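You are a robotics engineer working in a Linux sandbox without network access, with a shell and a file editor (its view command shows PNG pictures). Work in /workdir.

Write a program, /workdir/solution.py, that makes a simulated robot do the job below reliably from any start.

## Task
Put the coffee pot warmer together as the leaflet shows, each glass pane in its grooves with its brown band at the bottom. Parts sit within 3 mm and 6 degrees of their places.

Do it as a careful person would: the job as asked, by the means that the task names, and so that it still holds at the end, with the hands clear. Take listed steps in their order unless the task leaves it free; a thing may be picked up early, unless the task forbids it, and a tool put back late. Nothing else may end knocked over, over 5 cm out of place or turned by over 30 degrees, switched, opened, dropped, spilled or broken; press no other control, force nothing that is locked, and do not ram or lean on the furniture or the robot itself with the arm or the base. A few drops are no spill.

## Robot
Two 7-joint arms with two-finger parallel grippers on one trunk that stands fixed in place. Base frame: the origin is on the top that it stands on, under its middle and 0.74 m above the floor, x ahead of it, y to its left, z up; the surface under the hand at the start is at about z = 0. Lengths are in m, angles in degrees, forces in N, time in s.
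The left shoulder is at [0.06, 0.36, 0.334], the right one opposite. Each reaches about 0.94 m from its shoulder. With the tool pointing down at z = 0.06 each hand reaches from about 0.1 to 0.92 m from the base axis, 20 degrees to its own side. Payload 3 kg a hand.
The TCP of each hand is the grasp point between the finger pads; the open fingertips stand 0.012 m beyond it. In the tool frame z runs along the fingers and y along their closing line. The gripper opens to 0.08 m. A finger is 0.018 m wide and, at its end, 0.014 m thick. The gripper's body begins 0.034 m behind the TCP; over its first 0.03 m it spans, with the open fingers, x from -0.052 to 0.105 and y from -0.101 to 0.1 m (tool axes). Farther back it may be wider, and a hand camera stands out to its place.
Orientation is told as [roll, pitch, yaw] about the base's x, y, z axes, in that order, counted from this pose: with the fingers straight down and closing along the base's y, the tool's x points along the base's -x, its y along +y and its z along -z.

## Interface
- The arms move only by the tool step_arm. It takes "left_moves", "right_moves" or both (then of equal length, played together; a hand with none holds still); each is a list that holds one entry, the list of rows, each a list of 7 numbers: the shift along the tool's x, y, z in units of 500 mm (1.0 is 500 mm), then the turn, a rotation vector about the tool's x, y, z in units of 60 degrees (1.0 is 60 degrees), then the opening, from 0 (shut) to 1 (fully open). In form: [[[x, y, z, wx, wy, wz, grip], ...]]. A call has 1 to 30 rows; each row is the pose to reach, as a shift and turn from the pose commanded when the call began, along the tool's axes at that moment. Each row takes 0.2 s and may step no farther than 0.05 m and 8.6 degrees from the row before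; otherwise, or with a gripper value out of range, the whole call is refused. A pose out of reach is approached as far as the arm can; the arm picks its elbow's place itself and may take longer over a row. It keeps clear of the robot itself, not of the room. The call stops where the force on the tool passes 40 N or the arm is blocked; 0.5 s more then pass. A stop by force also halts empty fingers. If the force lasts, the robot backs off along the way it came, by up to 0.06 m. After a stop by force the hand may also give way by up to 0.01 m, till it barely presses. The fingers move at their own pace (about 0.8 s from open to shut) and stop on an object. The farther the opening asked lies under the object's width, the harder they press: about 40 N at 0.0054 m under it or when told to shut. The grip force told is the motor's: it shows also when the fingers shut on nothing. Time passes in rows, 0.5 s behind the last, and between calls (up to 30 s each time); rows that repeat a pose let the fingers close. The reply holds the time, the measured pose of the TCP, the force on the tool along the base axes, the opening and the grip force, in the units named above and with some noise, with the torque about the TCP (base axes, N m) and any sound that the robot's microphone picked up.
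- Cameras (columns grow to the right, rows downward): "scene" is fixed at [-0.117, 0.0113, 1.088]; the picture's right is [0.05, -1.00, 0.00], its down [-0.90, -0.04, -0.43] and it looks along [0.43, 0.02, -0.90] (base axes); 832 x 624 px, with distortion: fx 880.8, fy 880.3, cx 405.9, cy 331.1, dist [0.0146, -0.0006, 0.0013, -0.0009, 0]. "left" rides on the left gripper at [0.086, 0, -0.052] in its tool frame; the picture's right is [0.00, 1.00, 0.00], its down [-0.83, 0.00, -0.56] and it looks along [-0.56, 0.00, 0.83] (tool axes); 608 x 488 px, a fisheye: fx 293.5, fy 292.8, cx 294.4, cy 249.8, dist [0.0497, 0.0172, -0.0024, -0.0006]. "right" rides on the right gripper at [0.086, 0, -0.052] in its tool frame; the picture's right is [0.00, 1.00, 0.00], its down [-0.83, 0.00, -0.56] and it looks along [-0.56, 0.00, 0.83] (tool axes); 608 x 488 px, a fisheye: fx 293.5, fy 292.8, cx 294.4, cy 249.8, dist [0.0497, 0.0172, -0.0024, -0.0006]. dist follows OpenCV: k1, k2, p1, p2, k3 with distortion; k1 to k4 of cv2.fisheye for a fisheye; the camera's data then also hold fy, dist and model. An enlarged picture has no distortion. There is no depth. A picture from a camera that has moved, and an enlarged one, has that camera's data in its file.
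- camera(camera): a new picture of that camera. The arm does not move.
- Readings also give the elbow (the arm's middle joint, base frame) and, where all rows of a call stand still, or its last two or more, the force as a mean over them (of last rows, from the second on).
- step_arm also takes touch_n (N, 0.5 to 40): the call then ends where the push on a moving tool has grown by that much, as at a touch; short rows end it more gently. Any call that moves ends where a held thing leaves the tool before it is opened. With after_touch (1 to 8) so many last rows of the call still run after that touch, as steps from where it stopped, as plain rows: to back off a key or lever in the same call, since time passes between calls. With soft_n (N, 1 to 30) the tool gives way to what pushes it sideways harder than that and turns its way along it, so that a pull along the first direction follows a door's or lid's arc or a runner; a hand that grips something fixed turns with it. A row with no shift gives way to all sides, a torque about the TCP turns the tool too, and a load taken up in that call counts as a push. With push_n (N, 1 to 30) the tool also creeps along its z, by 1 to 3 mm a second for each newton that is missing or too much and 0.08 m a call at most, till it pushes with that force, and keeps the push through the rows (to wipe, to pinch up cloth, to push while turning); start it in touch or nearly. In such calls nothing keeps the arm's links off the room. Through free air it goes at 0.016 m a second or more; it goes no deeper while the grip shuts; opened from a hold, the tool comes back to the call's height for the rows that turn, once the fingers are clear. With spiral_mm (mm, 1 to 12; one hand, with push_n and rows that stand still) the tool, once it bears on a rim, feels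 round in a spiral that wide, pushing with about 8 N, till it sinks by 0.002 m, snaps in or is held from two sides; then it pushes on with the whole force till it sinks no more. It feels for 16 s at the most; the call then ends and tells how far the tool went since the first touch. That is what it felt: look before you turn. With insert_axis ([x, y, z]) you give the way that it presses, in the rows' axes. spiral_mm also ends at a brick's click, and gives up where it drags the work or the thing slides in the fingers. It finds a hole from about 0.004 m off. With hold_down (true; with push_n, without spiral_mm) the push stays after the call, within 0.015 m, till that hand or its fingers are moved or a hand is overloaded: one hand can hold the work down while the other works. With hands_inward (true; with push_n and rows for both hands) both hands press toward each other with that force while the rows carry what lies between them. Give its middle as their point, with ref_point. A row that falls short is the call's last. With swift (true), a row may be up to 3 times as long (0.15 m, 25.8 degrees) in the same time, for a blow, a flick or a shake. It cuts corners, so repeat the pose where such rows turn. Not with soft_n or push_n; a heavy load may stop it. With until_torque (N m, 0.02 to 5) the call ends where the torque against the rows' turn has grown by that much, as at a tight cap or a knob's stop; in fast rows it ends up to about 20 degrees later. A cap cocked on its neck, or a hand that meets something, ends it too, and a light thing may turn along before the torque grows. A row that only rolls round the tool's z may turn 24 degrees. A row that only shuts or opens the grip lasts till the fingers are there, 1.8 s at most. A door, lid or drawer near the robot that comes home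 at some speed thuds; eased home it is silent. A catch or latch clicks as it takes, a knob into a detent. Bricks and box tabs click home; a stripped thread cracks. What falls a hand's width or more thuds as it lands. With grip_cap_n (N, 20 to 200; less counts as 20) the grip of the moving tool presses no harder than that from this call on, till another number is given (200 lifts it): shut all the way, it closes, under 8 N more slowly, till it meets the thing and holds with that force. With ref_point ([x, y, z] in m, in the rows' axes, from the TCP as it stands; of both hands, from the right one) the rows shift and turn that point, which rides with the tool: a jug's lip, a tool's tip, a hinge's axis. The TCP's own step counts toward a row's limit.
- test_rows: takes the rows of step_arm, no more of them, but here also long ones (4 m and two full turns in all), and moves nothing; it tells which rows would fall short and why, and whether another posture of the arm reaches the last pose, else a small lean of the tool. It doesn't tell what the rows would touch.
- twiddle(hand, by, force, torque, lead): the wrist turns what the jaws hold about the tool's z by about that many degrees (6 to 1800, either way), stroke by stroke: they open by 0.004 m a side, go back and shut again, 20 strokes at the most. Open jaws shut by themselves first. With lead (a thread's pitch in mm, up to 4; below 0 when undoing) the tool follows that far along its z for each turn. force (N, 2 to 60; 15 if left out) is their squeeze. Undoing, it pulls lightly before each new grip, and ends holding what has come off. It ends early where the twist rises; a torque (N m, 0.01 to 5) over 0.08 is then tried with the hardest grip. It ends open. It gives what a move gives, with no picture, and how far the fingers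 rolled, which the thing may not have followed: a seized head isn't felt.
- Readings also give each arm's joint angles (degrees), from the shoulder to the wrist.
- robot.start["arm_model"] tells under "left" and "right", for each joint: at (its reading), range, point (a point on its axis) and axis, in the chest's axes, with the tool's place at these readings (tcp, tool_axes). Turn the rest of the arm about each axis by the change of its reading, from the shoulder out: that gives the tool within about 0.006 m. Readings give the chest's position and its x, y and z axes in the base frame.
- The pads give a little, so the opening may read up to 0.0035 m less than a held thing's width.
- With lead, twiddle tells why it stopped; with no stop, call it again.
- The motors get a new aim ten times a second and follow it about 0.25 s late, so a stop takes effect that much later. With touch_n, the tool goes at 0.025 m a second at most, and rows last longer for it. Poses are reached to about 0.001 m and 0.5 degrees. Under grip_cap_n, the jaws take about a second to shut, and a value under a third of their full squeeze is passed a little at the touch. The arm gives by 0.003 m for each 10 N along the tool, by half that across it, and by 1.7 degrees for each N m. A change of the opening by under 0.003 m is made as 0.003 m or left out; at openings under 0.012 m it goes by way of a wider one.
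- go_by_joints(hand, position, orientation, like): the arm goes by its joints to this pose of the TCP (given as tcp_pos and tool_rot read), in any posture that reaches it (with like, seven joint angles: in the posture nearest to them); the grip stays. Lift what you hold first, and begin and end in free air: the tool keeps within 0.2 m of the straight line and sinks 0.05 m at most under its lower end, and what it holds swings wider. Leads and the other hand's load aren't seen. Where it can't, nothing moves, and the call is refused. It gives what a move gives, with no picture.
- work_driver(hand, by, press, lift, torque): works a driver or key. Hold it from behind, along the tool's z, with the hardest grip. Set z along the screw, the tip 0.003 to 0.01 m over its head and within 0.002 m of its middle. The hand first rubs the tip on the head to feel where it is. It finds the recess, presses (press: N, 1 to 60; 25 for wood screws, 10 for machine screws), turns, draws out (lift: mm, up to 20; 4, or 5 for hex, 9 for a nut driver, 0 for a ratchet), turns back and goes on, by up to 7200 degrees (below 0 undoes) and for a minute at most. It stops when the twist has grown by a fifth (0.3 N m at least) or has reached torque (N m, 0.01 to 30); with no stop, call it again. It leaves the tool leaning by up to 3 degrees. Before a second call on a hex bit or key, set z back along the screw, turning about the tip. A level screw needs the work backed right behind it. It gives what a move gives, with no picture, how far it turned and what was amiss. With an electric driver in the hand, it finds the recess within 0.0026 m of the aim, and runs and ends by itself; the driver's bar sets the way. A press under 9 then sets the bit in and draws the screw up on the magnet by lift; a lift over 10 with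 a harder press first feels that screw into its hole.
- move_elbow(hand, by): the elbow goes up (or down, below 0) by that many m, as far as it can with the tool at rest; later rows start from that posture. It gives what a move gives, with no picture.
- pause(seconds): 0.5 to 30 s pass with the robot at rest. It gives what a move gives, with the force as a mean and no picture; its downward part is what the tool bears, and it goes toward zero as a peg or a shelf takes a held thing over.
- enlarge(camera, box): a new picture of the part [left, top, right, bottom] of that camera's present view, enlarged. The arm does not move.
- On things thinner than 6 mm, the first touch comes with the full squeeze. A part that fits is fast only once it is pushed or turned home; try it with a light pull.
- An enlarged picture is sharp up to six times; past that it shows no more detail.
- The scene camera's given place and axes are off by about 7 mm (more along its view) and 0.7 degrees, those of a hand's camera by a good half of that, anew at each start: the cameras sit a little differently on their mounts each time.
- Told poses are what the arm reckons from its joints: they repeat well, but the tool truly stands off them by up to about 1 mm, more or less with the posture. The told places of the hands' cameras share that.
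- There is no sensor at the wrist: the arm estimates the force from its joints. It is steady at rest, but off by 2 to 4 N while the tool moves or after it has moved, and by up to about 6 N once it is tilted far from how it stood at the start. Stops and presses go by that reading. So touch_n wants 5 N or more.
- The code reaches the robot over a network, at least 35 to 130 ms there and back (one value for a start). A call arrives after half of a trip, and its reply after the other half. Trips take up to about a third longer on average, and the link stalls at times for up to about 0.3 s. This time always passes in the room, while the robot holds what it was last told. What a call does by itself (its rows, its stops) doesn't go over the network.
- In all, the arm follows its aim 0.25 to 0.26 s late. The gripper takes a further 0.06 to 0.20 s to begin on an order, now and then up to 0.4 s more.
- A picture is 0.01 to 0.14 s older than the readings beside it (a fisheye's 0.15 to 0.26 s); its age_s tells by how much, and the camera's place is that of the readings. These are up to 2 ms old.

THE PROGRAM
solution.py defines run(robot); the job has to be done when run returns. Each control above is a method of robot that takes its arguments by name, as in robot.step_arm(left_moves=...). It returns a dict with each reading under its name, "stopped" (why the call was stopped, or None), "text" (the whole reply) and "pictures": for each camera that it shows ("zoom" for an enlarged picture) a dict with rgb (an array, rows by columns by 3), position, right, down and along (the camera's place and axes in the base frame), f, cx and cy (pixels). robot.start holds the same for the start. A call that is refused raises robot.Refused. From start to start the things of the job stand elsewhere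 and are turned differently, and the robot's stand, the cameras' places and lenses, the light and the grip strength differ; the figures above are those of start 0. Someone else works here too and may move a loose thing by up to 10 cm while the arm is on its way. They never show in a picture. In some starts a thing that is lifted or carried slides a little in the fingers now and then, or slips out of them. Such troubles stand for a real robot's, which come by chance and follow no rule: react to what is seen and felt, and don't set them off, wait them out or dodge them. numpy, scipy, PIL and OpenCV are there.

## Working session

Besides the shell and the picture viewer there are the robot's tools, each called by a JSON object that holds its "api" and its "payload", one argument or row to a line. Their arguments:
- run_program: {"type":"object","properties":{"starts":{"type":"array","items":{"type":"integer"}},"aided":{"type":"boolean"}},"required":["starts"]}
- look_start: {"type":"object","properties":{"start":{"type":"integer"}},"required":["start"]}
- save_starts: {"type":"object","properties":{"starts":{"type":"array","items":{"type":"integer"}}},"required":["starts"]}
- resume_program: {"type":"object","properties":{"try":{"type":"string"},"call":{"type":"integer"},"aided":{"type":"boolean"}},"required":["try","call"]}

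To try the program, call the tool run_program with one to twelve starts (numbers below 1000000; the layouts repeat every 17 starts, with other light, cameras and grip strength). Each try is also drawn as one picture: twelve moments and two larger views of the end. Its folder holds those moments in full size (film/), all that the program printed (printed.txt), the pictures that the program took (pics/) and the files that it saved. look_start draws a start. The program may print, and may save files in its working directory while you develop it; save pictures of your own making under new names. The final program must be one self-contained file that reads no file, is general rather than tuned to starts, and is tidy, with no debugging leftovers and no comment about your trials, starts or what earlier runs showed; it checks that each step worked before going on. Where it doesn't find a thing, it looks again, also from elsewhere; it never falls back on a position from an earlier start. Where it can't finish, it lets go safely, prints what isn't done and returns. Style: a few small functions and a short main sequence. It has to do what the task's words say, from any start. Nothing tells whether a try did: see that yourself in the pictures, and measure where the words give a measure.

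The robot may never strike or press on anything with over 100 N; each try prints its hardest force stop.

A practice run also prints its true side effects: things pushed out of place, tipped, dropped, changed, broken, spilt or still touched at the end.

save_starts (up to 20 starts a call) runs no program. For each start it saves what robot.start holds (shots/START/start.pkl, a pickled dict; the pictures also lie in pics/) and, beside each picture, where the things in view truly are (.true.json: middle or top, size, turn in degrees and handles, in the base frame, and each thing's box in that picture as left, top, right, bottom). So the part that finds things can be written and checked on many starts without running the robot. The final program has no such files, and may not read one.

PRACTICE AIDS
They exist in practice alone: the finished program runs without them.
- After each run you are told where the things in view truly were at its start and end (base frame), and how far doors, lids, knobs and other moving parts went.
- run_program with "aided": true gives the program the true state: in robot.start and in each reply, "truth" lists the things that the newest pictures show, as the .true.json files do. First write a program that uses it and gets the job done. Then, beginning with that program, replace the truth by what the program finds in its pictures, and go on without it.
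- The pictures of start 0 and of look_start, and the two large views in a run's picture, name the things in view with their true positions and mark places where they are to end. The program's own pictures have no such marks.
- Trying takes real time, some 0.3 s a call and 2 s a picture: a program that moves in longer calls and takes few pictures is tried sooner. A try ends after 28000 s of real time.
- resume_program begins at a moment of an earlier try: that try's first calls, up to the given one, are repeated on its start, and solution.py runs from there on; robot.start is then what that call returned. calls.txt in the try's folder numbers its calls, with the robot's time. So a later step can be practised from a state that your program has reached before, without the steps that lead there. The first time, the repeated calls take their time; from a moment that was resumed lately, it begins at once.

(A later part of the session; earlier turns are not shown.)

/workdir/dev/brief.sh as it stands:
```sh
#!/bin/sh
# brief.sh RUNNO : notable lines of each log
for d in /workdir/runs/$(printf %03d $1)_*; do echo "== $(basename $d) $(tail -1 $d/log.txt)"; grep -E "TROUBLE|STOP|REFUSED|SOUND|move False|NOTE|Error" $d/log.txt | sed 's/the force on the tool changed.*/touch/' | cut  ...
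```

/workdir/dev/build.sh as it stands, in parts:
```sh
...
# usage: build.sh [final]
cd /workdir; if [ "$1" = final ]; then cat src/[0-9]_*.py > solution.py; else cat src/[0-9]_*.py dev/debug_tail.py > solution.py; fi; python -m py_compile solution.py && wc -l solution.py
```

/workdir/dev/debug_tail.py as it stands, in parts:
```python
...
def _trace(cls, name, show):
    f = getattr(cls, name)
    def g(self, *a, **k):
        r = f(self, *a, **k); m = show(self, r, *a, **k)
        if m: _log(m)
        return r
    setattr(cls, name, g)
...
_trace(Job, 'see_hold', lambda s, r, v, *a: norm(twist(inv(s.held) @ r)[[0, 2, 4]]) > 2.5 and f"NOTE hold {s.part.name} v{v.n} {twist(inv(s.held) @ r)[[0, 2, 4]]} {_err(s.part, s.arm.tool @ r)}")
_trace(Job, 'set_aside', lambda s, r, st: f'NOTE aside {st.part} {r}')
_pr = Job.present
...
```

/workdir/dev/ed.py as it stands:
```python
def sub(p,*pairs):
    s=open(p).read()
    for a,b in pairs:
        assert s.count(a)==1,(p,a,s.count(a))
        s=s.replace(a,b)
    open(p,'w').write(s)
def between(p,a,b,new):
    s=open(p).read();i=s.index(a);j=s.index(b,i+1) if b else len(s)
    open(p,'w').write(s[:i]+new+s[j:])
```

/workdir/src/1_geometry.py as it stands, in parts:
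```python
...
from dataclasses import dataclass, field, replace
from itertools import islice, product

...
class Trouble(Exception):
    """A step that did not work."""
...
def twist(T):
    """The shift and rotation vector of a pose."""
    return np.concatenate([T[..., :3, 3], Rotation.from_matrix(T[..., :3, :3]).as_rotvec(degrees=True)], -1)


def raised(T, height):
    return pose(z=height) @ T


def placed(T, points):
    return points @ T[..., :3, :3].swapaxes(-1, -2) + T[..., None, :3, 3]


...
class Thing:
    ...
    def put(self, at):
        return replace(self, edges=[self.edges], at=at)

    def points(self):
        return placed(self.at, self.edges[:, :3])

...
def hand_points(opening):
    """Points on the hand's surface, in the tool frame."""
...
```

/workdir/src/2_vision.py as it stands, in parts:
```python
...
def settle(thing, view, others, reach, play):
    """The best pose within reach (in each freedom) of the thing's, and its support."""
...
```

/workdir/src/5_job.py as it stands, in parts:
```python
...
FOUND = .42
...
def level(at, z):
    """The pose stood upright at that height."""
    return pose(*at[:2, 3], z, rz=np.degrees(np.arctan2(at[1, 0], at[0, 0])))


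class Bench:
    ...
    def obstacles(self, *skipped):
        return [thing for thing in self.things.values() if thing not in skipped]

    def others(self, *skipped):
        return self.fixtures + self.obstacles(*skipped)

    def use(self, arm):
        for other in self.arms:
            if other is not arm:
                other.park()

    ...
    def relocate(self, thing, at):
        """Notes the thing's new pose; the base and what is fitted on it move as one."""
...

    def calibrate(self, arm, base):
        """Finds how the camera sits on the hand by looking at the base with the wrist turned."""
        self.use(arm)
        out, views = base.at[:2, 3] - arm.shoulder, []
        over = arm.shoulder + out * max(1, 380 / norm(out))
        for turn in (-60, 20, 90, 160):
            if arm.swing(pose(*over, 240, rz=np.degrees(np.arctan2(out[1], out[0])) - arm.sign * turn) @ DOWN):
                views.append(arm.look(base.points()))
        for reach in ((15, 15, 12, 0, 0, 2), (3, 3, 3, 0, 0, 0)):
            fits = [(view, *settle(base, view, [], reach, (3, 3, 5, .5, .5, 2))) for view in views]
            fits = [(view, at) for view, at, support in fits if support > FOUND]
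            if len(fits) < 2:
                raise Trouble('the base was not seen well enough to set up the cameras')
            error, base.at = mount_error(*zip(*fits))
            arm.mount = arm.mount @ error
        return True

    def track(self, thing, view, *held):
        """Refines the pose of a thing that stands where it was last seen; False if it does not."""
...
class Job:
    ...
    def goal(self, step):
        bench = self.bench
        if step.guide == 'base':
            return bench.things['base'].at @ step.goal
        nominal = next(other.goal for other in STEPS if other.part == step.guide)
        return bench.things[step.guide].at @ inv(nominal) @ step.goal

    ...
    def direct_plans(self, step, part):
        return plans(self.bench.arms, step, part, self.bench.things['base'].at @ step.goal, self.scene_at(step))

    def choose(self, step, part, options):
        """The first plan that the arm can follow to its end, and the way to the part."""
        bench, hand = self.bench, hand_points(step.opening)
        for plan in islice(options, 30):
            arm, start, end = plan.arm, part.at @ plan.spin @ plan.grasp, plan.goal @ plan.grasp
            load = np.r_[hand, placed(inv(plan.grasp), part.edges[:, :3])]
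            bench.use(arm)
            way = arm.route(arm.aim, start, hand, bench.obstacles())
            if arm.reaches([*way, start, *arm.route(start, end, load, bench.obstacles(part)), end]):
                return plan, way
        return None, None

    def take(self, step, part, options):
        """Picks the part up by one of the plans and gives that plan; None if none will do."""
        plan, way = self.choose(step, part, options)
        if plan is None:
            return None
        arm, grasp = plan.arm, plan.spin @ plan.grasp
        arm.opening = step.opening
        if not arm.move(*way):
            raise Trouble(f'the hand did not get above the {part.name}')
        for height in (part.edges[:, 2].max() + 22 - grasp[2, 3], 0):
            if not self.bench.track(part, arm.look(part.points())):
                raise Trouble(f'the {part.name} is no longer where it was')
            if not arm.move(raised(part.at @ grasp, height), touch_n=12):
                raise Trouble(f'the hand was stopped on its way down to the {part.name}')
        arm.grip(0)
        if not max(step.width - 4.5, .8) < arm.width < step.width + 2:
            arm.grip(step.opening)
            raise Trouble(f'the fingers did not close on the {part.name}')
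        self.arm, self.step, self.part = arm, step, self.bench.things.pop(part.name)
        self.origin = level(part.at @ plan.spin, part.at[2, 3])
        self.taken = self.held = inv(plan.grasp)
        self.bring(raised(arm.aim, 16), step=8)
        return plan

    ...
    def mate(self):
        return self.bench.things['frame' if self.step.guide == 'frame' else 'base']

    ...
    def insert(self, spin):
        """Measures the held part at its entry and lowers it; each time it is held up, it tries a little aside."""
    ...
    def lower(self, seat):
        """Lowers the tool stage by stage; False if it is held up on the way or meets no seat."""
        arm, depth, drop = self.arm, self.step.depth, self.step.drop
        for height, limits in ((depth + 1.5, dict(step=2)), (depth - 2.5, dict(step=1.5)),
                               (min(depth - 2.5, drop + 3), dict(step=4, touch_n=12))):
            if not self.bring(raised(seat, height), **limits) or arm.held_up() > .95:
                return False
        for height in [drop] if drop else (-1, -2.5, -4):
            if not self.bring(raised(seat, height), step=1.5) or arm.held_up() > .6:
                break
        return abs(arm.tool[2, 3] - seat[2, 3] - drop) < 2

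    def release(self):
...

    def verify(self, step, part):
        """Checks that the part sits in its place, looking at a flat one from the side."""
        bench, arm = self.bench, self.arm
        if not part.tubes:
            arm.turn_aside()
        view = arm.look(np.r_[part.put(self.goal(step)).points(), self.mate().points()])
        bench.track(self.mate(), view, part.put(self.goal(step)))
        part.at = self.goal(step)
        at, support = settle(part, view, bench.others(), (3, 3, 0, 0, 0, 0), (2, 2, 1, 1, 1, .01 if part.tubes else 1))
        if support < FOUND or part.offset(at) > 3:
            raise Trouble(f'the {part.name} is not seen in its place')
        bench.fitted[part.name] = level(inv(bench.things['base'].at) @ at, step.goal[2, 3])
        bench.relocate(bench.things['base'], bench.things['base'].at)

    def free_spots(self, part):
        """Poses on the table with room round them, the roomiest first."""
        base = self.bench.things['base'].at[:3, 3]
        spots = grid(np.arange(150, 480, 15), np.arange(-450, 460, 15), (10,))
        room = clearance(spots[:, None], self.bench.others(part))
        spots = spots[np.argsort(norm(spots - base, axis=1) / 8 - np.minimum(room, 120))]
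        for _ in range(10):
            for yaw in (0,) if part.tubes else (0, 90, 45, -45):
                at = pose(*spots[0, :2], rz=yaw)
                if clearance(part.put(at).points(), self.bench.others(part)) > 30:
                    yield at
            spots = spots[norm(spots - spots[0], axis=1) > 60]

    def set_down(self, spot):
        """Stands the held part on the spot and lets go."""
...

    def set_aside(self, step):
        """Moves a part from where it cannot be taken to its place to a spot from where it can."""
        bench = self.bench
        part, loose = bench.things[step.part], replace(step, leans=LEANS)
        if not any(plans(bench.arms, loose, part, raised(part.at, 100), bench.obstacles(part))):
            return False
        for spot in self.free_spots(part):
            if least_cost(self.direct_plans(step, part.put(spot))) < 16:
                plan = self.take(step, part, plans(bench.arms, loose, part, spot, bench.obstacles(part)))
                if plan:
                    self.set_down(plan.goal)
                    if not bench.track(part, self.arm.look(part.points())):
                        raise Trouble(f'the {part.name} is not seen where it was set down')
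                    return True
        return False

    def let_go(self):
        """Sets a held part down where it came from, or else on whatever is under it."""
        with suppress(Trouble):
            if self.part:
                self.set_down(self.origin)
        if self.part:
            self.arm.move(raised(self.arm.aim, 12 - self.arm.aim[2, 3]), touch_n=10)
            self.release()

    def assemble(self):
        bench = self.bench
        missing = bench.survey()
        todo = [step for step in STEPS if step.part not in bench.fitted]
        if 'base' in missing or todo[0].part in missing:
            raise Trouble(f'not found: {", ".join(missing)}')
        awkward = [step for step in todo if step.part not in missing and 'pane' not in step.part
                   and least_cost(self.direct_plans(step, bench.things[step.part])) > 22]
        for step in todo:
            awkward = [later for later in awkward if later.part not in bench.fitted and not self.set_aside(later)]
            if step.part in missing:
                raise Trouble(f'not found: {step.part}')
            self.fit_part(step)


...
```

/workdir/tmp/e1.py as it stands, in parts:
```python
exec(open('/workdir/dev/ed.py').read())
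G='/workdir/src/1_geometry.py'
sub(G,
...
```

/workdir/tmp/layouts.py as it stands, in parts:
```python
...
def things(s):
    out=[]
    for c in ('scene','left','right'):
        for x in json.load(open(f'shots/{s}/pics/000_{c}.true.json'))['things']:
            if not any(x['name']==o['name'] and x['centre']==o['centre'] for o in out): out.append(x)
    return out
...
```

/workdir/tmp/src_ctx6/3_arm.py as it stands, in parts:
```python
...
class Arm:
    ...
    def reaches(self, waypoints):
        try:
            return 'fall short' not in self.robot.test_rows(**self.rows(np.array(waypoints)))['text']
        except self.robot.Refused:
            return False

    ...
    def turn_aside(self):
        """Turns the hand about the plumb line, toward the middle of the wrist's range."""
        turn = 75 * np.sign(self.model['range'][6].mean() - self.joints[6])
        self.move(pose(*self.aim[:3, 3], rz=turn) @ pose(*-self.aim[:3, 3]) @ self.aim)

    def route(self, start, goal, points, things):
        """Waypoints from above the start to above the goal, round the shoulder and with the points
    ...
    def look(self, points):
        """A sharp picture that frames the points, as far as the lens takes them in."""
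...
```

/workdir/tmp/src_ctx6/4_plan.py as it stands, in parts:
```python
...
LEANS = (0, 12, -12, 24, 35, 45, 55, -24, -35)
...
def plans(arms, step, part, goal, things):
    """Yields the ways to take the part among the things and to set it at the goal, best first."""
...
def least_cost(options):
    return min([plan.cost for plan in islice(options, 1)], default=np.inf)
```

```bash
cd /workdir; export OMP_NUM_THREADS=1
python - <<'E'
import sys; sys.path.insert(0,'dev')
from ed import *
p='src/5_job.py'
between(p,"    def choose(","    def take(",'''    def choose(self, part, options, opening):
        """The first plan that the arm can follow to its end, and the way to the part."""
        bench, hand, failed = self.bench, hand_points(opening), []
        for plan in options:
            arm, start, end = plan.arm, part.at @ plan.spin @ plan.grasp, plan.goal @ plan.grasp
            if any(other is arm and norm(twist(inv(tried) @ start)) < 17 for other, tried in failed):
                continue
            load = np.r_[hand, placed(inv(plan.grasp), part.edges[:, :3])]
            bench.use(arm)
            way = arm.route(arm.aim, start, hand, bench.obstacles())
            if arm.reaches([*way, start, *arm.route(start, end, load, bench.obstacles(part)), end]):
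                return plan, way
            failed.append((arm, start))
            if len(failed) > 20:
                break
        return None, None

''')
sub(p,("self.choose(step, part, options)","self.choose(part, options, step.opening)"),
("min(depth - 2.5, drop + 3)","min(depth - 2.5, drop + 4)"),("(-1, -2.5, -4):","(-1, -2.5, -4.5):"),
("seat[2, 3] - drop) < 2\n","seat[2, 3] - drop) < min(depth / 2, 3.2)\n"))
between(p,"    def verify(","    def free_spots(",'''    def verify(self, step, part):
        """Checks that the part sits in its place, looking at a flat one from the side."""
        bench, arm = self.bench, self.arm
        for from_side in (not part.tubes, True):
            if from_side:
                arm.turn_aside()
            view = arm.look(np.r_[part.put(self.goal(step)).points(), self.mate().points()])
            bench.track(self.mate(), view, part.put(self.goal(step)))
            part.at = self.goal(step)
            at, support = settle(part, view, bench.others(), (4, 4, 0, 0, 0, 0), (2, 2, 1, 1, 1, .01 if part.tubes else 1))
            if support > FOUND and (abs(twist(inv(part.at) @ at)) < (4.5, 4.5, 2.2, 3, 3, 4)).all():
                return bench.fit_on(part, level(inv(bench.things['base'].at) @ at, step.goal[2, 3]))
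        raise Trouble(f'the {part.name} is not seen in its place')

''')
sub(p,("    def calibrate(self",'''    def fit_on(self, part, at):
        """Notes that the part now belongs to the base, at that pose on it."""
        self.fitted[part.name] = at
        self.relocate(self.things['base'], self.things['base'].at)

    def calibrate(self'''))
between(p,"    def set_aside(","    def let_go(",'''    def set_aside(self, step):
        """Moves a part from where it cannot be taken to its place to a spot from where it can."""
        bench = self.bench
        part, loose = bench.things[step.part], replace(step, leans=LEANS)
        ways_to = lambda spot: plans(bench.arms, loose, part, spot, bench.obstacles(part))
        if part.sway or not any(ways_to(raised(part.at, 100))):
            return False
        spots = (spot for spot in self.free_spots(part) if least_cost(self.direct_plans(step, part.put(spot))) < 16)
        plan = self.take(step, part, chain.from_iterable(map(ways_to, islice(spots, 3))))
        if plan:
            self.set_down(plan.goal)
            if not bench.track(part, self.arm.look(part.points())):
                raise Trouble(f'the {part.name} is not seen where it was set down')
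        return bool(plan)

''')
sub(p,("if step.part not in missing and 'pane' not in step.part\n","if step.part not in missing\n"))
sub('src/1_geometry.py',("import islice, product","import chain, islice, product"))
sub('dev/debug_tail.py',("_trace(Job, 'set_aside', lambda s, r, st: f'NOTE aside","_trace(Job, 'set_aside', lambda s, r, st: 'pane' not in st.part and f'NOTE aside"))
E
dev/build.sh
```

```text
1256 solution.py
```

{"api": "run_program", "payload": {
  "starts": [78,79,80,81,82,83,84,85,86,87,88,89],
  "aided": true
}}

```text
start 78: the program ran to its end; ended at 904 s after 387 calls; force stops 0; side effects: none; picture: runs/018_start78/film.png
truly, at the start (base frame, m): brass candle cup middle [0.226, 0.128, 0.006], turned -72.0 degrees; white tealight middle [0.078, 0.24, 0.008], turned -179.0 degrees; short glass chimney middle [0.138, 0.075, 0.023], turned 88.0 degrees; short green glass pane middle [0.361, 0.186, 0.04], turned -112.0 degrees; short green glass pane middle [0.399, 0.171, 0.04], turned -112.0 degrees; long orange glass pane middle [0.436, 0.156, 0.04], turned -112.0 degrees; long orange glass pane middle [0.473, 0.142, 0.04], turned -112.0 degrees; bronze crown frame middle [0.388, -0.27, 0.008], turned 87.0 degrees; long brass grate bar middle [0.105, -0.085, 0.009], turned 110.0 degrees; short brass grate bar middle [0.158, -0.229, 0.009], turned 123.0 degrees; leaflet middle [0.625, -0.162, 0.133], turned -86.0 degrees; bronze warmer base middle [0.315, -0.03, 0.047], turned -90.0 degrees; beech bar stand middle [0.275, -0.22, 0.007], turned -90.0 degrees; beech pane stand middle [0.417, 0.164, 0.01], turned -112.0 degrees
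truly, at the end (base frame, m): brass candle cup middle [0.315, -0.03, 0.016], turned -42.0 degrees; white tealight middle [-0.02, 0.256, 0.008], turned 172.0 degrees; short glass chimney middle [0.138, 0.075, 0.023], turned 88.0 degrees; short green glass pane middle [0.361, 0.186, 0.04], turned -112.0 degrees; short green glass pane middle [0.399, 0.171, 0.04], turned -112.0 degrees; long orange glass pane middle [0.436, 0.156, 0.04], turned -112.0 degrees; long orange glass pane middle [0.473, 0.142, 0.04], turned -112.0 degrees; bronze crown frame middle [0.388, -0.27, 0.008], turned 87.0 degrees; long brass grate bar middle [0.105, -0.085, 0.009], turned 110.0 degrees; short brass grate bar middle [0.158, -0.229, 0.009], turned 123.0 degrees
the tealight is no longer where it was
the tealight cannot be reached
the tealight cannot be reached
the tealight cannot be reached
the tealight cannot be reached
Not done: tealight, chimney, long pane 1, long pane 2, short pane 1, short pane 2, frame, long bar, short bar

start 79: the program ran to its end; ended at 666 s after 383 calls; force stops 0; side effects: none; picture: runs/018_start79/film.png
truly, at the start (base frame, m): brass candle cup middle [0.316, 0.235, 0.006], turned 86.0 degrees; white tealight middle [0.423, -0.002, 0.008], turned 62.0 degrees; short glass chimney middle [0.219, 0.112, 0.023], turned -11.0 degrees; short green glass pane middle [0.342, 0.149, 0.04], turned -114.0 degrees; short green glass pane middle [0.379, 0.132, 0.04], turned -114.0 degrees; long orange glass pane middle [0.415, 0.116, 0.04], turned -114.0 degrees; long orange glass pane middle [0.452, 0.099, 0.04], turned -114.0 degrees; bronze crown frame middle [0.428, -0.259, 0.008], turned -94.0 degrees; long brass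 grate bar middle [0.145, -0.132, 0.009], turned -100.0 degrees; short brass grate bar middle [0.212, -0.218, 0.009], turned -101.0 degrees; leaflet middle [0.632, -0.135, 0.133], turned -93.0 degrees; bronze warmer base middle [0.315, -0.08, 0.047], turned -90.0 degrees; beech pane stand middle [0.397, 0.124, 0.01], turned -114.0 degrees; beech bar stand middle [0.275, -0.27, 0.007], turned -90.0 degrees
truly, at the end (base frame, m): brass candle cup middle [0.315, -0.08, 0.016], turned 11.0 degrees; white tealight middle [0.315, -0.08, 0.022], turned 18.0 degrees; short glass chimney middle [0.316, -0.08, 0.037], turned -161.0 degrees; short green glass pane middle [0.315, -0.015, 0.048], turned 180.0 degrees; short green glass pane middle [0.315, -0.146, 0.048], turned 0.0 degrees; long orange glass pane middle [0.36, -0.081, 0.048], turned -90.0 degrees; long orange glass pane middle [0.27, -0.081, 0.048], turned -90.0 degrees; bronze crown frame middle [0.315, -0.081, 0.092], turned -90.0 degrees; long brass grate bar middle [0.314, -0.08, 0.1], turned -90.0 degrees; short brass grate bar middle [0.314, -0.081, 0.1], turned -180.0 degrees
The warmer is put together.

start 80: the program ran to its end; ended at 898 s after 453 calls; force stops 0; side effects: none; picture: runs/018_start80/film.png
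truly, at the start (base frame, m): brass candle cup middle [0.188, 0.216, 0.006], turned -117.0 degrees; white tealight middle [0.169, -0.102, 0.008], turned 173.0 degrees; short glass chimney middle [0.245, 0.315, 0.023], turned 152.0 degrees; short green glass pane middle [0.376, 0.128, 0.04], turned -87.0 degrees; short green glass pane middle [0.416, 0.13, 0.04], turned -87.0 degrees; long orange glass pane middle [0.456, 0.133, 0.04], turned -87.0 degrees; long orange glass pane middle [0.496, 0.135, 0.04], turned -87.0 degrees; bronze crown frame middle [0.427, -0.234, 0.008], turned 152.0 degrees; long brass grate bar middle [0.177, -0.217, 0.016], turned -122.0 degrees; short brass grate bar middle [0.191, 0.048, 0.009], turned 75.0 degrees; leaflet middle [0.635, -0.064, 0.133], turned -91.0 degrees; beech pane stand middle [0.436, 0.132, 0.01], turned -87.0 degrees
truly, at the end (base frame, m): brass candle cup middle [0.315, -0.03, 0.016], turned -117.0 degrees; white tealight middle [0.315, -0.03, 0.022], turned -67.0 degrees; short glass chimney middle [0.315, -0.03, 0.037], turned 122.0 degrees; short green glass pane middle [0.315, -0.095, 0.048], turned 180.0 degrees; short green glass pane middle [0.315, 0.035, 0.048], turned -180.0 degrees; long orange glass pane middle [0.36, -0.03, 0.048], turned -90.0 degrees; long orange glass pane middle [0.27, -0.031, 0.048], turned -90.0 degrees; bronze crown frame middle [0.315, -0.03, 0.092], turned 90.0 degrees; long brass grate bar middle [0.315, -0.03, 0.1], turned -90.0 degrees; short brass grate bar middle [0.315, -0.03, 0.1], turned 0.0 degrees
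the long pane 2 is no longer where it was
the long pane 2 cannot be reached
The warmer is put together.

start 81: the program ran to its end; ended at 930 s after 484 calls; force stops 0; side effects: none; picture: runs/018_start81/film.png
truly, at the start (base frame, m): brass candle cup middle [0.193, 0.071, 0.006], turned -127.0 degrees; white tealight middle [0.185, -0.164, 0.008], turned 26.0 degrees; short glass chimney middle [0.291, 0.154, 0.023], turned 8.0 degrees; short green glass pane middle [0.311, -0.014, 0.04], turned -83.0 degrees; short green glass pane middle [0.351, -0.009, 0.04], turned -83.0 degrees; long orange glass pane middle [0.391, -0.005, 0.04], turned -83.0 degrees; long orange glass pane middle [0.43, 0.0, 0.04], turned -83.0 degrees; bronze crown frame middle [0.42, -0.502, 0.008], turned 174.0 degrees; long brass grate bar middle [0.448, -0.234, 0.009], turned -103.0 degrees; leaflet middle [0.622, -0.273, 0.133], turned -89.0 degrees; bronze warmer base middle [0.315, -0.23, 0.047], turned -90.0 degrees; beech bar stand middle [0.275, -0.42, 0.007], turned -90.0 degrees; beech pane stand middle [0.371, -0.007, 0.01], turned -83.0 degrees
truly, at the end (base frame, m): brass candle cup middle [0.315, -0.23, 0.016], turned 38.0 degrees; white tealight middle [0.315, -0.23, 0.022], turned -64.0 degrees; short glass chimney middle [0.315, -0.23, 0.037], turned 34.0 degrees; short green glass pane middle [0.315, -0.166, 0.048], turned 180.0 degrees; short green glass pane middle [0.315, -0.295, 0.048], turned -180.0 degrees; long orange glass pane middle [0.27, -0.23, 0.048], turned -90.0 degrees; long orange glass pane middle [0.36, -0.231, 0.048], turned -90.0 degrees; bronze crown frame middle [0.315, -0.23, 0.092], turned -90.0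 degrees; long brass grate bar middle [0.315, -0.23, 0.1], turned -90.0 degrees; short brass grate bar middle [0.315, -0.23, 0.1], turned 0.0 degrees
the chimney is no longer where it was
the frame slipped out of the fingers
the short bar slipped out of the fingers
The warmer is put together.

start 82: the program ran to its end; ended at 818 s after 445 calls; force stops 0; side effects: none; picture: runs/018_start82/film.png
truly, at the start (base frame, m): brass candle cup middle [0.189, 0.15, 0.006], turned -107.0 degrees; white tealight middle [0.08, 0.047, 0.008], turned 88.0 degrees; short glass chimney middle [0.321, 0.318, 0.023], turned -174.0 degrees; short green glass pane middle [0.278, 0.095, 0.04], turned -88.0 degrees; short green glass pane middle [0.318, 0.096, 0.04], turned -88.0 degrees; long orange glass pane middle [0.358, 0.098, 0.04], turned -88.0 degrees; long orange glass pane middle [0.398, 0.099, 0.04], turned -88.0 degrees; bronze crown frame middle [0.299, -0.297, 0.008], turned -94.0 degrees; long brass grate bar middle [0.36, -0.045, 0.009], turned 52.0 degrees; leaflet middle [0.538, -0.206, 0.133], turned -89.0 degrees
truly, at the end (base frame, m): brass candle cup middle [0.215, -0.081, 0.016], turned 123.0 degrees; white tealight middle [0.215, -0.08, 0.022], turned 133.0 degrees; short glass chimney middle [0.215, -0.08, 0.037], turned -84.0 degrees; short green glass pane middle [0.215, -0.015, 0.048], turned 180.0 degrees; short green glass pane middle [0.215, -0.145, 0.048], turned 180.0 degrees; long orange glass pane middle [0.26, -0.08, 0.048], turned -90.0 degrees; long orange glass pane middle [0.17, -0.081, 0.048], turned -90.0 degrees; bronze crown frame middle [0.215, -0.08, 0.092], turned -90.0 degrees; long brass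 grate bar middle [0.216, -0.08, 0.1], turned -90.0 degrees; short brass grate bar middle [0.215, -0.08, 0.1], turned -180.0 degrees
the cup is no longer where it was
The warmer is put together.

start 83: the program ran to its end; ended at 654 s after 383 calls; force stops 0; side effects: none; picture: runs/018_start83/film.png
truly, at the start (base frame, m): brass candle cup middle [0.474, 0.362, 0.006], turned -78.0 degrees; white tealight middle [0.147, 0.091, 0.008], turned -162.0 degrees; short glass chimney middle [0.261, 0.458, 0.023], turned 55.0 degrees; short green glass pane middle [0.298, 0.256, 0.04], turned -103.0 degrees; short green glass pane middle [0.336, 0.247, 0.04], turned -103.0 degrees; long orange glass pane middle [0.375, 0.238, 0.04], turned -103.0 degrees; long orange glass pane middle [0.414, 0.228, 0.04], turned -103.0 degrees; bronze crown frame middle [0.411, -0.142, 0.008], turned -90.0 degrees; long brass grate bar middle [0.119, -0.043, 0.009], turned 60.0 degrees; short brass grate bar middle [0.292, -0.22, 0.009], turned 75.0 degrees; leaflet middle [0.611, 0.006, 0.133], turned -95.0 degrees; beech pane stand middle [0.356, 0.242, 0.01], turned -103.0 degrees; bronze warmer base middle [0.315, 0.07, 0.047], turned -90.0 degrees
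truly, at the end (base frame, m): brass candle cup middle [0.315, 0.069, 0.016], turned 174.0 degrees; white tealight middle [0.315, 0.069, 0.022], turned -72.0 degrees; short glass chimney middle [0.315, 0.069, 0.037], turned -65.0 degrees; short green glass pane middle [0.315, 0.135, 0.048], turned -180.0 degrees; short green glass pane middle [0.316, 0.005, 0.048], turned 180.0 degrees; long orange glass pane middle [0.36, 0.069, 0.048], turned -90.0 degrees; long orange glass pane middle [0.27, 0.07, 0.048], turned -90.0 degrees; bronze crown frame middle [0.316, 0.07, 0.092], turned -90.0 degrees; long brass grate bar middle [0.316, 0.07, 0.1], turned 90.0 degrees; short brass grate bar middle [0.316, 0.07, 0.1], turned -180.0 degrees
The warmer is put together.

start 84: the program ran to its end; ended at 579 s after 366 calls; force stops 0; side effects: none; picture: runs/018_start84/film.png
truly, at the start (base frame, m): brass candle cup middle [0.43, 0.337, 0.006], turned 99.0 degrees; white tealight middle [0.469, 0.01, 0.008], turned 100.0 degrees; short glass chimney middle [0.175, 0.117, 0.023], turned -173.0 degrees; short green glass pane middle [0.313, 0.244, 0.04], turned -110.0 degrees; short green glass pane middle [0.35, 0.23, 0.04], turned -110.0 degrees; long orange glass pane middle [0.388, 0.216, 0.04], turned -110.0 degrees; long orange glass pane middle [0.425, 0.202, 0.04], turned -110.0 degrees; bronze crown frame middle [0.415, -0.168, 0.008], turned 14.0 degrees; long brass grate bar middle [0.14, 0.002, 0.009], turned -48.0 degrees; short brass grate bar middle [0.108, -0.148, 0.009], turned -12.0 degrees; leaflet middle [0.643, 0.029, 0.133], turned -90.0 degrees; bronze warmer base middle [0.315, 0.02, 0.047], turned -90.0 degrees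; beech pane stand middle [0.369, 0.223, 0.01], turned -110.0 degrees; beech bar stand middle [0.275, -0.17, 0.007], turned -90.0 degrees
truly, at the end (base frame, m): brass candle cup middle [0.316, 0.02, 0.016], turned 115.0 degrees; white tealight middle [0.316, 0.02, 0.022], turned -170.0 degrees; short glass chimney middle [0.315, 0.021, 0.037], turned -22.0 degrees; short green glass pane middle [0.315, -0.045, 0.048], turned 0.0 degrees; short green glass pane middle [0.315, 0.085, 0.048], turned 0.0 degrees; long orange glass pane middle [0.27, 0.02, 0.048], turned -90.0 degrees; long orange glass pane middle [0.36, 0.02, 0.048], turned -90.0 degrees; bronze crown frame middle [0.315, 0.02, 0.092], turned 90.0 degrees; long brass grate bar middle [0.315, 0.02, 0.1], turned -90.0 degrees; short brass grate bar middle [0.315, 0.02, 0.1], turned 0.0 degrees
The warmer is put together.

start 85: the program ran to its end; ended at 640 s after 383 calls; force stops 0; side effects: none; picture: runs/018_start85/film.png
truly, at the start (base frame, m): brass candle cup middle [0.158, 0.165, 0.006], turned -113.0 degrees; white tealight middle [0.169, -0.002, 0.008], turned 174.0 degrees; short glass chimney middle [0.263, 0.312, 0.023], turned -156.0 degrees; short green glass pane middle [0.28, 0.124, 0.04], turned -83.0 degrees; short green glass pane middle [0.319, 0.129, 0.04], turned -83.0 degrees; long orange glass pane middle [0.359, 0.133, 0.04], turned -83.0 degrees; long orange glass pane middle [0.399, 0.138, 0.04], turned -83.0 degrees; bronze crown frame middle [0.422, -0.301, 0.008], turned -48.0 degrees; long brass grate bar middle [0.238, -0.292, 0.009], turned -35.0 degrees; short brass grate bar middle [0.132, -0.056, 0.009], turned -174.0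 degrees; leaflet middle [0.64, -0.076, 0.133], turned -90.0 degrees; bronze warmer base middle [0.315, -0.03, 0.047], turned -90.0 degrees; beech pane stand middle [0.339, 0.131, 0.01], turned -83.0 degrees
truly, at the end (base frame, m): brass candle cup middle [0.315, -0.03, 0.016], turned -143.0 degrees; white tealight middle [0.315, -0.029, 0.022], turned -141.0 degrees; short glass chimney middle [0.315, -0.03, 0.037], turned -96.0 degrees; short green glass pane middle [0.315, 0.035, 0.048], turned 180.0 degrees; short green glass pane middle [0.316, -0.095, 0.048], turned 0.0 degrees; long orange glass pane middle [0.36, -0.03, 0.048], turned -90.0 degrees; long orange glass pane middle [0.27, -0.031, 0.048], turned -90.0 degrees; bronze crown frame middle [0.316, -0.03, 0.092], turned -90.0 degrees; long brass grate bar middle [0.316, -0.03, 0.1], turned -90.0 degrees; short brass grate bar middle [0.316, -0.03, 0.1], turned -180.0 degrees
The warmer is put together.

start 86: the program ran to its end; ended at 670 s after 399 calls; force stops 0; side effects: none; picture: runs/018_start86/film.png
truly, at the start (base frame, m): brass candle cup middle [0.176, -0.122, 0.006], turned 169.0 degrees; white tealight middle [0.479, 0.245, 0.008], turned -81.0 degrees; short glass chimney middle [0.106, -0.019, 0.023], turned 33.0 degrees; short green glass pane middle [0.302, 0.158, 0.04], turned -72.0 degrees; short green glass pane middle [0.341, 0.17, 0.04], turned -72.0 degrees; long orange glass pane middle [0.379, 0.182, 0.04], turned -72.0 degrees; long orange glass pane middle [0.417, 0.194, 0.04], turned -72.0 degrees; bronze crown frame middle [0.408, -0.266, 0.008], turned -86.0 degrees; long brass grate bar middle [0.23, -0.073, 0.009], turned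 -86.0 degrees; short brass grate bar middle [0.166, -0.21, 0.009], turned -1.0 degrees; leaflet middle [0.613, -0.031, 0.133], turned -98.0 degrees; beech pane stand middle [0.36, 0.176, 0.01], turned -72.0 degrees
truly, at the end (base frame, m): brass candle cup middle [0.315, -0.03, 0.016], turned 79.0 degrees; white tealight middle [0.316, -0.029, 0.022], turned -7.0 degrees; short glass chimney middle [0.316, -0.029, 0.037], turned -12.0 degrees; short green glass pane middle [0.316, -0.095, 0.048], turned 0.0 degrees; short green glass pane middle [0.315, 0.035, 0.048], turned 180.0 degrees; long orange glass pane middle [0.36, -0.03, 0.048], turned -90.0 degrees; long orange glass pane middle [0.27, -0.03, 0.048], turned -90.0 degrees; bronze crown frame middle [0.315, -0.03, 0.092], turned -90.0 degrees; long brass grate bar middle [0.315, -0.03, 0.1], turned -90.0 degrees; short brass grate bar middle [0.315, -0.03, 0.1], turned 0.0 degrees
The warmer is put together.

start 87: the program ran to its end; ended at 759 s after 423 calls; force stops 0; side effects: none; picture: runs/018_start87/film.png
truly, at the start (base frame, m): brass candle cup middle [0.29, 0.287, 0.006], turned -101.0 degrees; white tealight middle [0.078, 0.149, 0.008], turned 104.0 degrees; short glass chimney middle [0.158, 0.174, 0.023], turned -162.0 degrees; short green glass pane middle [0.338, 0.159, 0.04], turned -78.0 degrees; short green glass pane middle [0.377, 0.167, 0.04], turned -78.0 degrees; long orange glass pane middle [0.416, 0.175, 0.04], turned -78.0 degrees; long orange glass pane middle [0.456, 0.183, 0.04], turned -78.0 degrees; bronze crown frame middle [0.438, -0.228, 0.008], turned 101.0 degrees; long brass grate bar middle [0.167, -0.24, 0.009],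 turned 125.0 degrees; short brass grate bar middle [0.19, -0.134, 0.009], turned 168.0 degrees; leaflet middle [0.634, -0.05, 0.133], turned -90.0 degrees; beech pane stand middle [0.397, 0.171, 0.01], turned -78.0 degrees; bronze warmer base middle [0.315, -0.03, 0.047], turned -90.0 degrees; beech bar stand middle [0.275, -0.22, 0.007], turned -90.0 degrees
truly, at the end (base frame, m): brass candle cup middle [0.315, -0.031, 0.016], turned -86.0 degrees; white tealight middle [0.315, -0.031, 0.022], turned -166.0 degrees; short glass chimney middle [0.315, -0.031, 0.037], turned -177.0 degrees; short green glass pane middle [0.315, -0.095, 0.048], turned 180.0 degrees; short green glass pane middle [0.316, 0.035, 0.048], turned 0.0 degrees; long orange glass pane middle [0.27, -0.03, 0.048], turned -90.0 degrees; long orange glass pane middle [0.36, -0.03, 0.048], turned -90.0 degrees; bronze crown frame middle [0.315, -0.031, 0.092], turned 90.0 degrees; long brass grate bar middle [0.314, -0.031, 0.1], turned 90.0 degrees; short brass grate bar middle [0.314, -0.031, 0.1], turned 0.0 degrees
the long bar slipped out of the fingers
The warmer is put together.

start 88: the program ran to its end; ended at 1307 s after 754 calls; force stops 0; side effects: none; picture: runs/018_start88/film.png
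truly, at the start (base frame, m): brass candle cup middle [0.475, -0.028, 0.006], turned -157.0 degrees; white tealight middle [0.085, 0.103, 0.008], turned -38.0 degrees; short glass chimney middle [0.275, 0.256, 0.023], turned 28.0 degrees; short green glass pane middle [0.344, 0.093, 0.04], turned -77.0 degrees; short green glass pane middle [0.383, 0.101, 0.04], turned -77.0 degrees; long orange glass pane middle [0.422, 0.11, 0.04], turned -77.0 degrees; long orange glass pane middle [0.461, 0.119, 0.04], turned -77.0 degrees; bronze crown frame middle [0.306, -0.42, 0.008], turned -99.0 degrees; long brass grate bar middle [0.132, -0.049, 0.009], turned 43.0 degrees; short brass grate bar middle [0.048, -0.157, 0.009], turned -96.0 degrees; leaflet middle [0.64, -0.116, 0.133], turned -90.0 degrees; beech pane stand middle [0.403, 0.106, 0.01], turned -77.0 degrees; bronze warmer base middle [0.315, -0.08, 0.047], turned -90.0 degrees; beech bar stand middle [0.275, -0.27, 0.007], turned -90.0 degrees
truly, at the end (base frame, m): brass candle cup middle [0.315, -0.08, 0.016], turned -23.0 degrees; white tealight middle [0.315, -0.08, 0.022], turned -158.0 degrees; short glass chimney middle [0.315, -0.08, 0.037], turned 133.0 degrees; short green glass pane middle [0.316, -0.015, 0.048], turned 0.0 degrees; short green glass pane middle [0.316, -0.145, 0.048], turned 180.0 degrees; long orange glass pane middle [0.27, -0.08, 0.048], turned -90.0 degrees; long orange glass pane middle [0.36, -0.08, 0.048], turned -90.0 degrees; bronze crown frame middle [0.315, -0.08, 0.092], turned -90.0 degrees; long brass grate bar middle [0.315, -0.08, 0.1], turned -90.0 degrees; short brass grate bar middle [0.316, -0.08, 0.1], turned -179.0 degrees
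the frame does not go into its place
the frame does not go into its place
the frame does not go into its place
The warmer is put together.

start 89: the program ran to its end; ended at 696 s after 400 calls; force stops 0; side effects: none; picture: runs/018_start89/film.png
truly, at the start (base frame, m): brass candle cup middle [0.116, -0.034, 0.006], turned 146.0 degrees; white tealight middle [0.494, 0.083, 0.008], turned -171.0 degrees; short glass chimney middle [0.315, 0.189, 0.023], turned 5.0 degrees; short green glass pane middle [0.299, 0.036, 0.04], turned -72.0 degrees; short green glass pane middle [0.337, 0.048, 0.04], turned -72.0 degrees; long orange glass pane middle [0.375, 0.06, 0.04], turned -72.0 degrees; long orange glass pane middle [0.413, 0.072, 0.04], turned -72.0 degrees; bronze crown frame middle [0.431, -0.307, 0.008], turned -86.0 degrees; long brass grate bar middle [0.106, -0.179, 0.009], turned -146.0 degrees; short brass grate bar middle [0.203, -0.38, 0.009], turned 102.0 degrees; leaflet middle [0.636, -0.172, 0.133], turned -88.0 degrees; bronze warmer base middle [0.315, -0.13, 0.047], turned -90.0 degrees; beech pane stand middle [0.356, 0.054, 0.01], turned -72.0 degrees; beech bar stand middle [0.275, -0.32, 0.007], turned -90.0 degrees
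truly, at the end (base frame, m): brass candle cup middle [0.315, -0.13, 0.016], turned -64.0 degrees; white tealight middle [0.315, -0.13, 0.022], turned -79.0 degrees; short glass chimney middle [0.316, -0.131, 0.037], turned 100.0 degrees; short green glass pane middle [0.315, -0.065, 0.048], turned 0.0 degrees; short green glass pane middle [0.315, -0.195, 0.048], turned 0.0 degrees; long orange glass pane middle [0.36, -0.131, 0.048], turned -90.0 degrees; long orange glass pane middle [0.27, -0.13, 0.048], turned -90.0 degrees; bronze crown frame middle [0.315, -0.13, 0.092], turned -90.0 degrees; long brass grate bar middle [0.315, -0.13, 0.1], turned -90.0 degrees; short brass grate bar middle [0.315, -0.129, 0.1], turned 180.0 degrees
The warmer is put together.
```

```bash
cd /workdir; dev/brief.sh 18 135 11 | grep -v "NOTE aside.*True" | cut -c1-150
```

```text
== 018_start78 [876s c387] real 2802s cpu 640s
[190s c69] NOTE moved white tealight [ 78. 240.   8.] [-31.   5.   0.] tilt 1 yaw 177.0
[191s c70] NOTE moved white tealight [ 47. 245.   8.] [-67.  11.   0.] tilt 0 yaw 172.0
[191s c71] TROUBLE the tealight is no longer where it was
[319s c123] NOTE aside tealight False
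[396s c172] NOTE aside tealight False
[396s c190] NOTE aside tealight False
[396s c190] TROUBLE the tealight cannot be reached
[557s c239] NOTE aside tealight False
[557s c257] NOTE aside tealight False
[557s c257] TROUBLE the tealight cannot be reached
[716s c304] NOTE aside tealight False
== 018_start79 [666s c383] real 1279s cpu 114s
[626s c359] NOTE moved short brass grate bar [ 212. -218.    9.] [ 3. -1.  0.] tilt 0 yaw -88.0
== 018_start80 [898s c453] real 1573s cpu 238s
[371s c196] TROUBLE the long pane 2 is no longer where it was
[419s c223] TROUBLE the long pane 2 cannot be reached
[863s c429] NOTE moved short brass grate bar [191.  48.   9.] [5. 0. 0.] tilt 0 yaw 89.0
== 018_start81 [930s c484] real 1739s cpu 310s
[233s c121] NOTE moved short glass chimney [291. 154.  23.] [-9. 68.  0.] tilt 0 yaw 5.0
[234s c123] TROUBLE the chimney is no longer where it was
[519s c284] NOTE hold short pane 2 v51 [-0.49 -5.35  0.03] err[0.2 0.5 0. ] tilt0
[568s c314] STOP step_arm stopped in row 5 (right hand): the held thing left the tool; the commanded pose is now the measured one | []
[568s c314]     move False z142.3 off[ 0.43 -0.12  0.01] goal[  61.66 -303.61    0.15] F[0.7, -0.1, -0.9] w0.0 q[-59.9   1.   35.6 148.
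[568s c314] TROUBLE the frame slipped out of the fingers
[669s c355] NOTE retry frame
[802s c422] STOP step_arm stopped in row 16 (right hand): the held thing left the tool; the commanded pose is now the measured one | ['
[802s c422]     move False z149.9 off[-0.58 -0.07 -0.07] goal[ 121.62 -205.61    0.13] F[0.3, -1.9, -0.2] w0.0 q[-51.3  21.5  33.1 124.
[802s c422] TROUBLE the short bar slipped out of the fingers
[900s c463] NOTE retry short bar
== 018_start82 [818s c445] real 1559s cpu 203s
[204s c91] NOTE moved brass candle cup [189. 150.   6.] [-84. -14.   0.] tilt 0 yaw -86.0
[205s c93] TROUBLE the cup is no longer where it was
== 018_start83 [654s c383] real 1264s cpu 116s
[566s c325] NOTE moved long brass grate bar [119. -43.   9.] [-7.  5.  0.] tilt 0 yaw 47.0
== 018_start84 [579s c366] real 1135s cpu 93s
== 018_start85 [640s c383] real 1213s cpu 99s
[431s c243] NOTE hold short pane 1 v41 [-0.04 -4.52  0.14] err[-0.1  0.7  0. ] tilt0
== 018_start86 [670s c399] real 1358s cpu 153s
== 018_start87 [759s c423] real 1478s cpu 189s
[451s c262] NOTE hold short pane 2 v45 [ -0.29 -13.53   0.17] err[ 0.2 -0.1  0.8] tilt0
[564s c322] NOTE moved long brass grate bar [ 167. -240.    9.] [-11.  -3.   0.] tilt 0 yaw 99.0
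[567s c324] STOP step_arm stopped in row 2 (left hand): the held thing left the tool; the commanded pose is now the measured one | []
[567s c324]     move False z32.7 off[ 0.29 -0.44  0.03] goal[ 0.29 -0.44 -0.17] F[1.0, 1.2, 0.5] w0.0 q[  24.5   54.1   49.9  120.1 -10
[567s c324] TROUBLE the long bar slipped out of the fingers
[680s c367] NOTE moved long brass grate bar [ 156. -243.    9.] [-4. -1.  0.] tilt 0 yaw 86.0
== 018_start88 [1307s c754] real 2411s cpu 310s
[404s c230] NOTE hold short pane 1 v40 [ 0.5  -5.14  0.1 ] err[0.5 0.7 0. ] tilt1
[524s c302] NOTE retry frame
[533s c309] NOTE retry frame
[542s c316] NOTE retry frame
[550s c323] NOTE retry frame
[559s c330] NOTE retry frame
[568s c337] NOTE retry frame
[576s c344] NOTE retry frame
[585s c351] NOTE retry frame
[594s c358] NOTE retry frame
[602s c365] TROUBLE the frame does not go into its place
== 018_start89 [696s c400] real 1474s cpu 178s
[169s c72] NOTE moved short brass grate bar [ 203. -380.    9.] [-12.  -4.   0.] tilt 0 yaw 143.0
[395s c198] NOTE hold long pane 1 v34 [ 0.17 -5.67  0.17] err[ 0.9 -0.7 -0.1] tilt0
[528s c287] NOTE hold short pane 2 v49 [-0.22 -6.35  0.09] err[ 1.  -0.9  0.1] tilt0
```

```bash
cd /workdir; sed -n '/TOOK long pane 1/,/TOOK long pane 2/p' runs/018_start80/log.txt | cut -c1-210 | tail -32; echo; sed -n '/TOOK frame/,$p' runs/018_start88/log.txt | cut -c1-150 | head -36
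```

```text
[336s c173] TOOK long pane 1 ('left', np.float64(5.1), np.float64(180.0), array([ 0.,  0., 63.,  0., -0.,  0.]))
[340s c176]   v30 find_in_fingers long pane 1 0.83 d[ 0.67 -0.27  0.13 -0.19  0.04  0.16] err[-1.1  0.7  0.5] tilt0
[340s c176]   v30 settle base 0.75 d[-1.22 -0.67  0.57 -0.05  0.06  0.12] err[-0.8  0.3 -4.5] tilt0
[345s c180]   v31 find_in_fingers long pane 1 0.80 d[ 0.2   0.01  0.02  0.12 -0.09  0.09] err[-0.6  0.5  0.7] tilt0
[345s c180]   v31 settle base 0.75 d[-0.29 -0.07  0.05 -0.05 -0.03 -0.02] err[-0.8  0.6 -4.4] tilt0
[347s c181]     move True z148.9 off[ 0.03 -0.32  0.01] goal F[-1.6, 0.6, -0.3] w3.6
[348s c182]     move True z144.9 off[ 0.03 -0.22  0.01] goal F[-1.1, 0.6, -1.4] w3.6
[352s c183]     move True z81.4 off[-0.07  0.28  0.31] goal F[-1.5, 0.3, -1.0] w3.6
[353s c184]     move True z76.4 off[0.13 0.48 1.21] goal F[-1.7, 1.6, 3.2] w3.6
[356s c186] grip left 17 -> 16.7 F0.0 at[359.4 -28.2  77.6]
[359s c189] elbow [  3.   17.   47.  138.7 -24.3  31.5 -20.4]
[363s c192]   v32 settle base 0.66 d[ 0.19  0.14  0.06 -0.01  0.    0.  ] err[-0.7  0.4 -4.4] tilt0
[363s c192]   v32 settle long pane 1 0.69 d[ 0.03 -0.08 -0.17 -0.07 -0.53  0.55] err[-0.7  0.6  0.4] tilt0
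[363s c192] FITTED long pane 1 [ 0.03 -0.08  0.    0.    0.    0.55]
[371s c196]   v33 settle long pane 2 0.31 d[ 5.26 -0.7  -0.01  4.08  0.2  -4.52] err[  9.1 129.4  -8.1] tilt0
[371s c196] TROUBLE the long pane 2 is no longer where it was
[381s c201] grip left 80 -> 79.8 F0.1 at[354.  389.4 349.7]
[402s c211] grip right 80 -> 80.0 F0.1 at[353.5 130.2 349.5]
[419s c223]   search base 0.61 at[315.49 -32.12   0.07 -90.12] 
[419s c223]   search frame 0.77 at[ 427.23 -236.      0.12  151.87] err[ 0.2 -2.   0.1] tilt0
[419s c223]   search leaflet 0.71 at[643.45 -62.9    0.   -90.74] 
[419s c223]   search bar stand 0.71 at[ 159.51 -207.04    0.03  147.84] err[ 0.5 -1.   0. ] tilt0
[419s c223]   search long pane 2 0.46 at[369.59 102.68   6.03  91.6 ] err[-127.3  -32.3   -0. ] tilt0
[419s c223]   search short pane 1 0.73 at[377.41 126.13   5.96  93.4 ] err[ 1.4 -1.9 -0.1] tilt0
[419s c223]   search short pane 2 0.62 at[418.71 128.41   6.01  92.95] err[ 1.7 -1.6 -0.1] tilt0
[419s c223]   search long bar 0.79 at[ 175.66 -216.59    0.26 -122.16] err[-1.3  0.4 -6.8] tilt0
[419s c223]   search long bar 0.75 at[ 177.87 -218.89    6.72   57.93] err[ 0.9 -1.9 -0.4] tilt0
[419s c223]   search short bar 0.68 at[ 191.63   46.46   -0.1  -104.55] err[ 0.6 -1.5 -0.2] tilt0
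[419s c223] TOOK long pane 2 None

[511s c294] TOOK frame ('right', np.float64(13.3), np.float64(180.0), array([ 1.22, 45.5 , 17.12,  0.  , 24.  ,  0.  ]))
[520s c298]   v50 find_in_fingers frame 0.75 d[ 1.71 -0.77  0.39 -0.34 -0.05  0.08] err[0.4 1.2 0.2] tilt0
[520s c298]   v50 settle base 0.53 d[ 2.28 -0.59  0.28  0.06  0.02 -0.38] err[-0.4  2.  -4.9] tilt0
[524s c302]   v51 find_in_fingers frame 0.79 d[ 1.58 -0.81  0.37 -0.26 -0.01  0.11] err[ 1.   1.4 -0.3] tilt1
[524s c302]   v51 settle base 0.32 d[ 3.17  0.12  0.71  0.02 -0.02  0.78] err[-0.5  5.1 -4.2] tilt0
[524s c302] NOTE retry frame
[529s c305]   v52 find_in_fingers frame 0.79 d[ 1.86 -0.67  0.16 -0.18 -0.07  0.16] err[ 0.5  1.1 -0.6] tilt1
[529s c305]   v52 settle base 0.52 d[-1.25  0.55  1.03 -0.01 -0.    0.07] err[-1.   0.7 -3.9] tilt0
[533s c309]   v53 find_in_fingers frame 0.76 d[ 1.95 -0.59  0.06 -0.16 -0.08  0.16] err[1.2 1.9 0. ] tilt0
[533s c309]   v53 settle base 0.29 d[ 4.61 -1.52  0.81 -0.07 -0.05 -3.13] err[ 0.5  5.3 -3.1] tilt0
[533s c309] NOTE retry frame
[538s c312]   v54 find_in_fingers frame 0.81 d[ 1.66 -0.64  0.34 -0.09  0.03  0.11] err[0.5 1.5 0.3] tilt0
[538s c312]   v54 settle base 0.54 d[-0.28 -0.    0.26 -0.01 -0.02 -0.03] err[-1.   0.4 -3.6] tilt0
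[542s c316]   v55 find_in_fingers frame 0.73 d[ 1.81 -0.43  0.17 -0.33  0.02  0.19] err[ 0.6  1.6 -0.8] tilt0
[542s c316]   v55 settle base 0.37 d[-0.11 -0.05 -0.15 -0.03 -0.02  0.64] err[-0.9  0.3 -3.8] tilt0
[542s c316] NOTE retry frame
[546s c319]   v56 find_in_fingers frame 0.83 d[ 1.71 -0.62  0.63 -0.01  0.01  0.14] err[0.9 1.6 0.4] tilt0
[546s c319]   v56 settle base 0.50 d[ 0.12  0.01  0.02 -0.04  0.01  0.06] err[-1.   0.6 -3.6] tilt0
[550s c323]   v57 find_in_fingers frame 0.77 d[ 1.87 -0.62  0.33 -0.08 -0.1   0.18] err[0.2 1.4 0.1] tilt0
[550s c323]   v57 settle base 0.31 d[-0.51 -0.55  0.38  0.06 -0.02 -4.92] err[-0.4  0.  -3.2] tilt0
[550s c323] NOTE retry frame
[555s c326]   v58 find_in_fingers frame 0.72 d[ 2.1  -0.75  0.41 -0.17 -0.06  0.2 ] err[ 1.1  1.8 -0.2] tilt0
[555s c326]   v58 settle base 0.51 d[ 0.05  0.01  0.07 -0.02  0.   -0.05] err[-1.   0.6 -3.5] tilt0
[559s c330]   v59 find_in_fingers frame 0.80 d[ 1.59 -0.79  0.35 -0.04  0.02  0.16] err[0.4 1.4 0.5] tilt0
[559s c330]   v59 settle base 0.38 d[ 0.58 -0.43 -0.75  0.08  0.01  0.04] err[-0.5  1.2 -4.3] tilt0
[559s c330] NOTE retry frame
[564s c333]   v60 find_in_fingers frame 0.82 d[ 1.68 -0.48  0.65  0.13  0.04  0.12] err[1.  1.3 0.5] tilt0
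[564s c333]   v60 settle base 0.54 d[-0.31  0.03  0.07 -0.06 -0.    0.05] err[-1.1  0.3 -3.4] tilt0
[568s c337]   v61 find_in_fingers frame 0.64 d[ 1.87 -0.72 -0.04 -0.7  -0.07  0.35] err[ 0.7  1.2 -1. ] tilt1
[568s c337]   v61 settle base 0.38 d[ 5.76  1.16  0.6  -0.03 -0.02  0.21] err[-2.3  6.  -2.8] tilt0
[568s c337] NOTE retry frame
[572s c340]   v62 find_in_fingers frame 0.81 d[ 1.43 -0.49  0.56  0.01  0.03  0.15] err[ 0.6  0.9 -0.2] tilt1
[572s c340]   v62 settle base 0.53 d[-0.01  0.09 -0.09  0.02 -0.01 -0.01] err[-1.2  0.3 -3.5] tilt0
[576s c344]   v63 find_in_fingers frame 0.81 d[ 1.55 -0.7   0.21 -0.06  0.08  0.11] err[ 0.7  1.1 -0.5] tilt0
[576s c344]   v63 settle base 0.40 d[ 0.67 -0.2  -0.81  0.05 -0.02  0.  ] err[-0.9  0.9 -4.3] tilt0
[576s c344] NOTE retry frame
```

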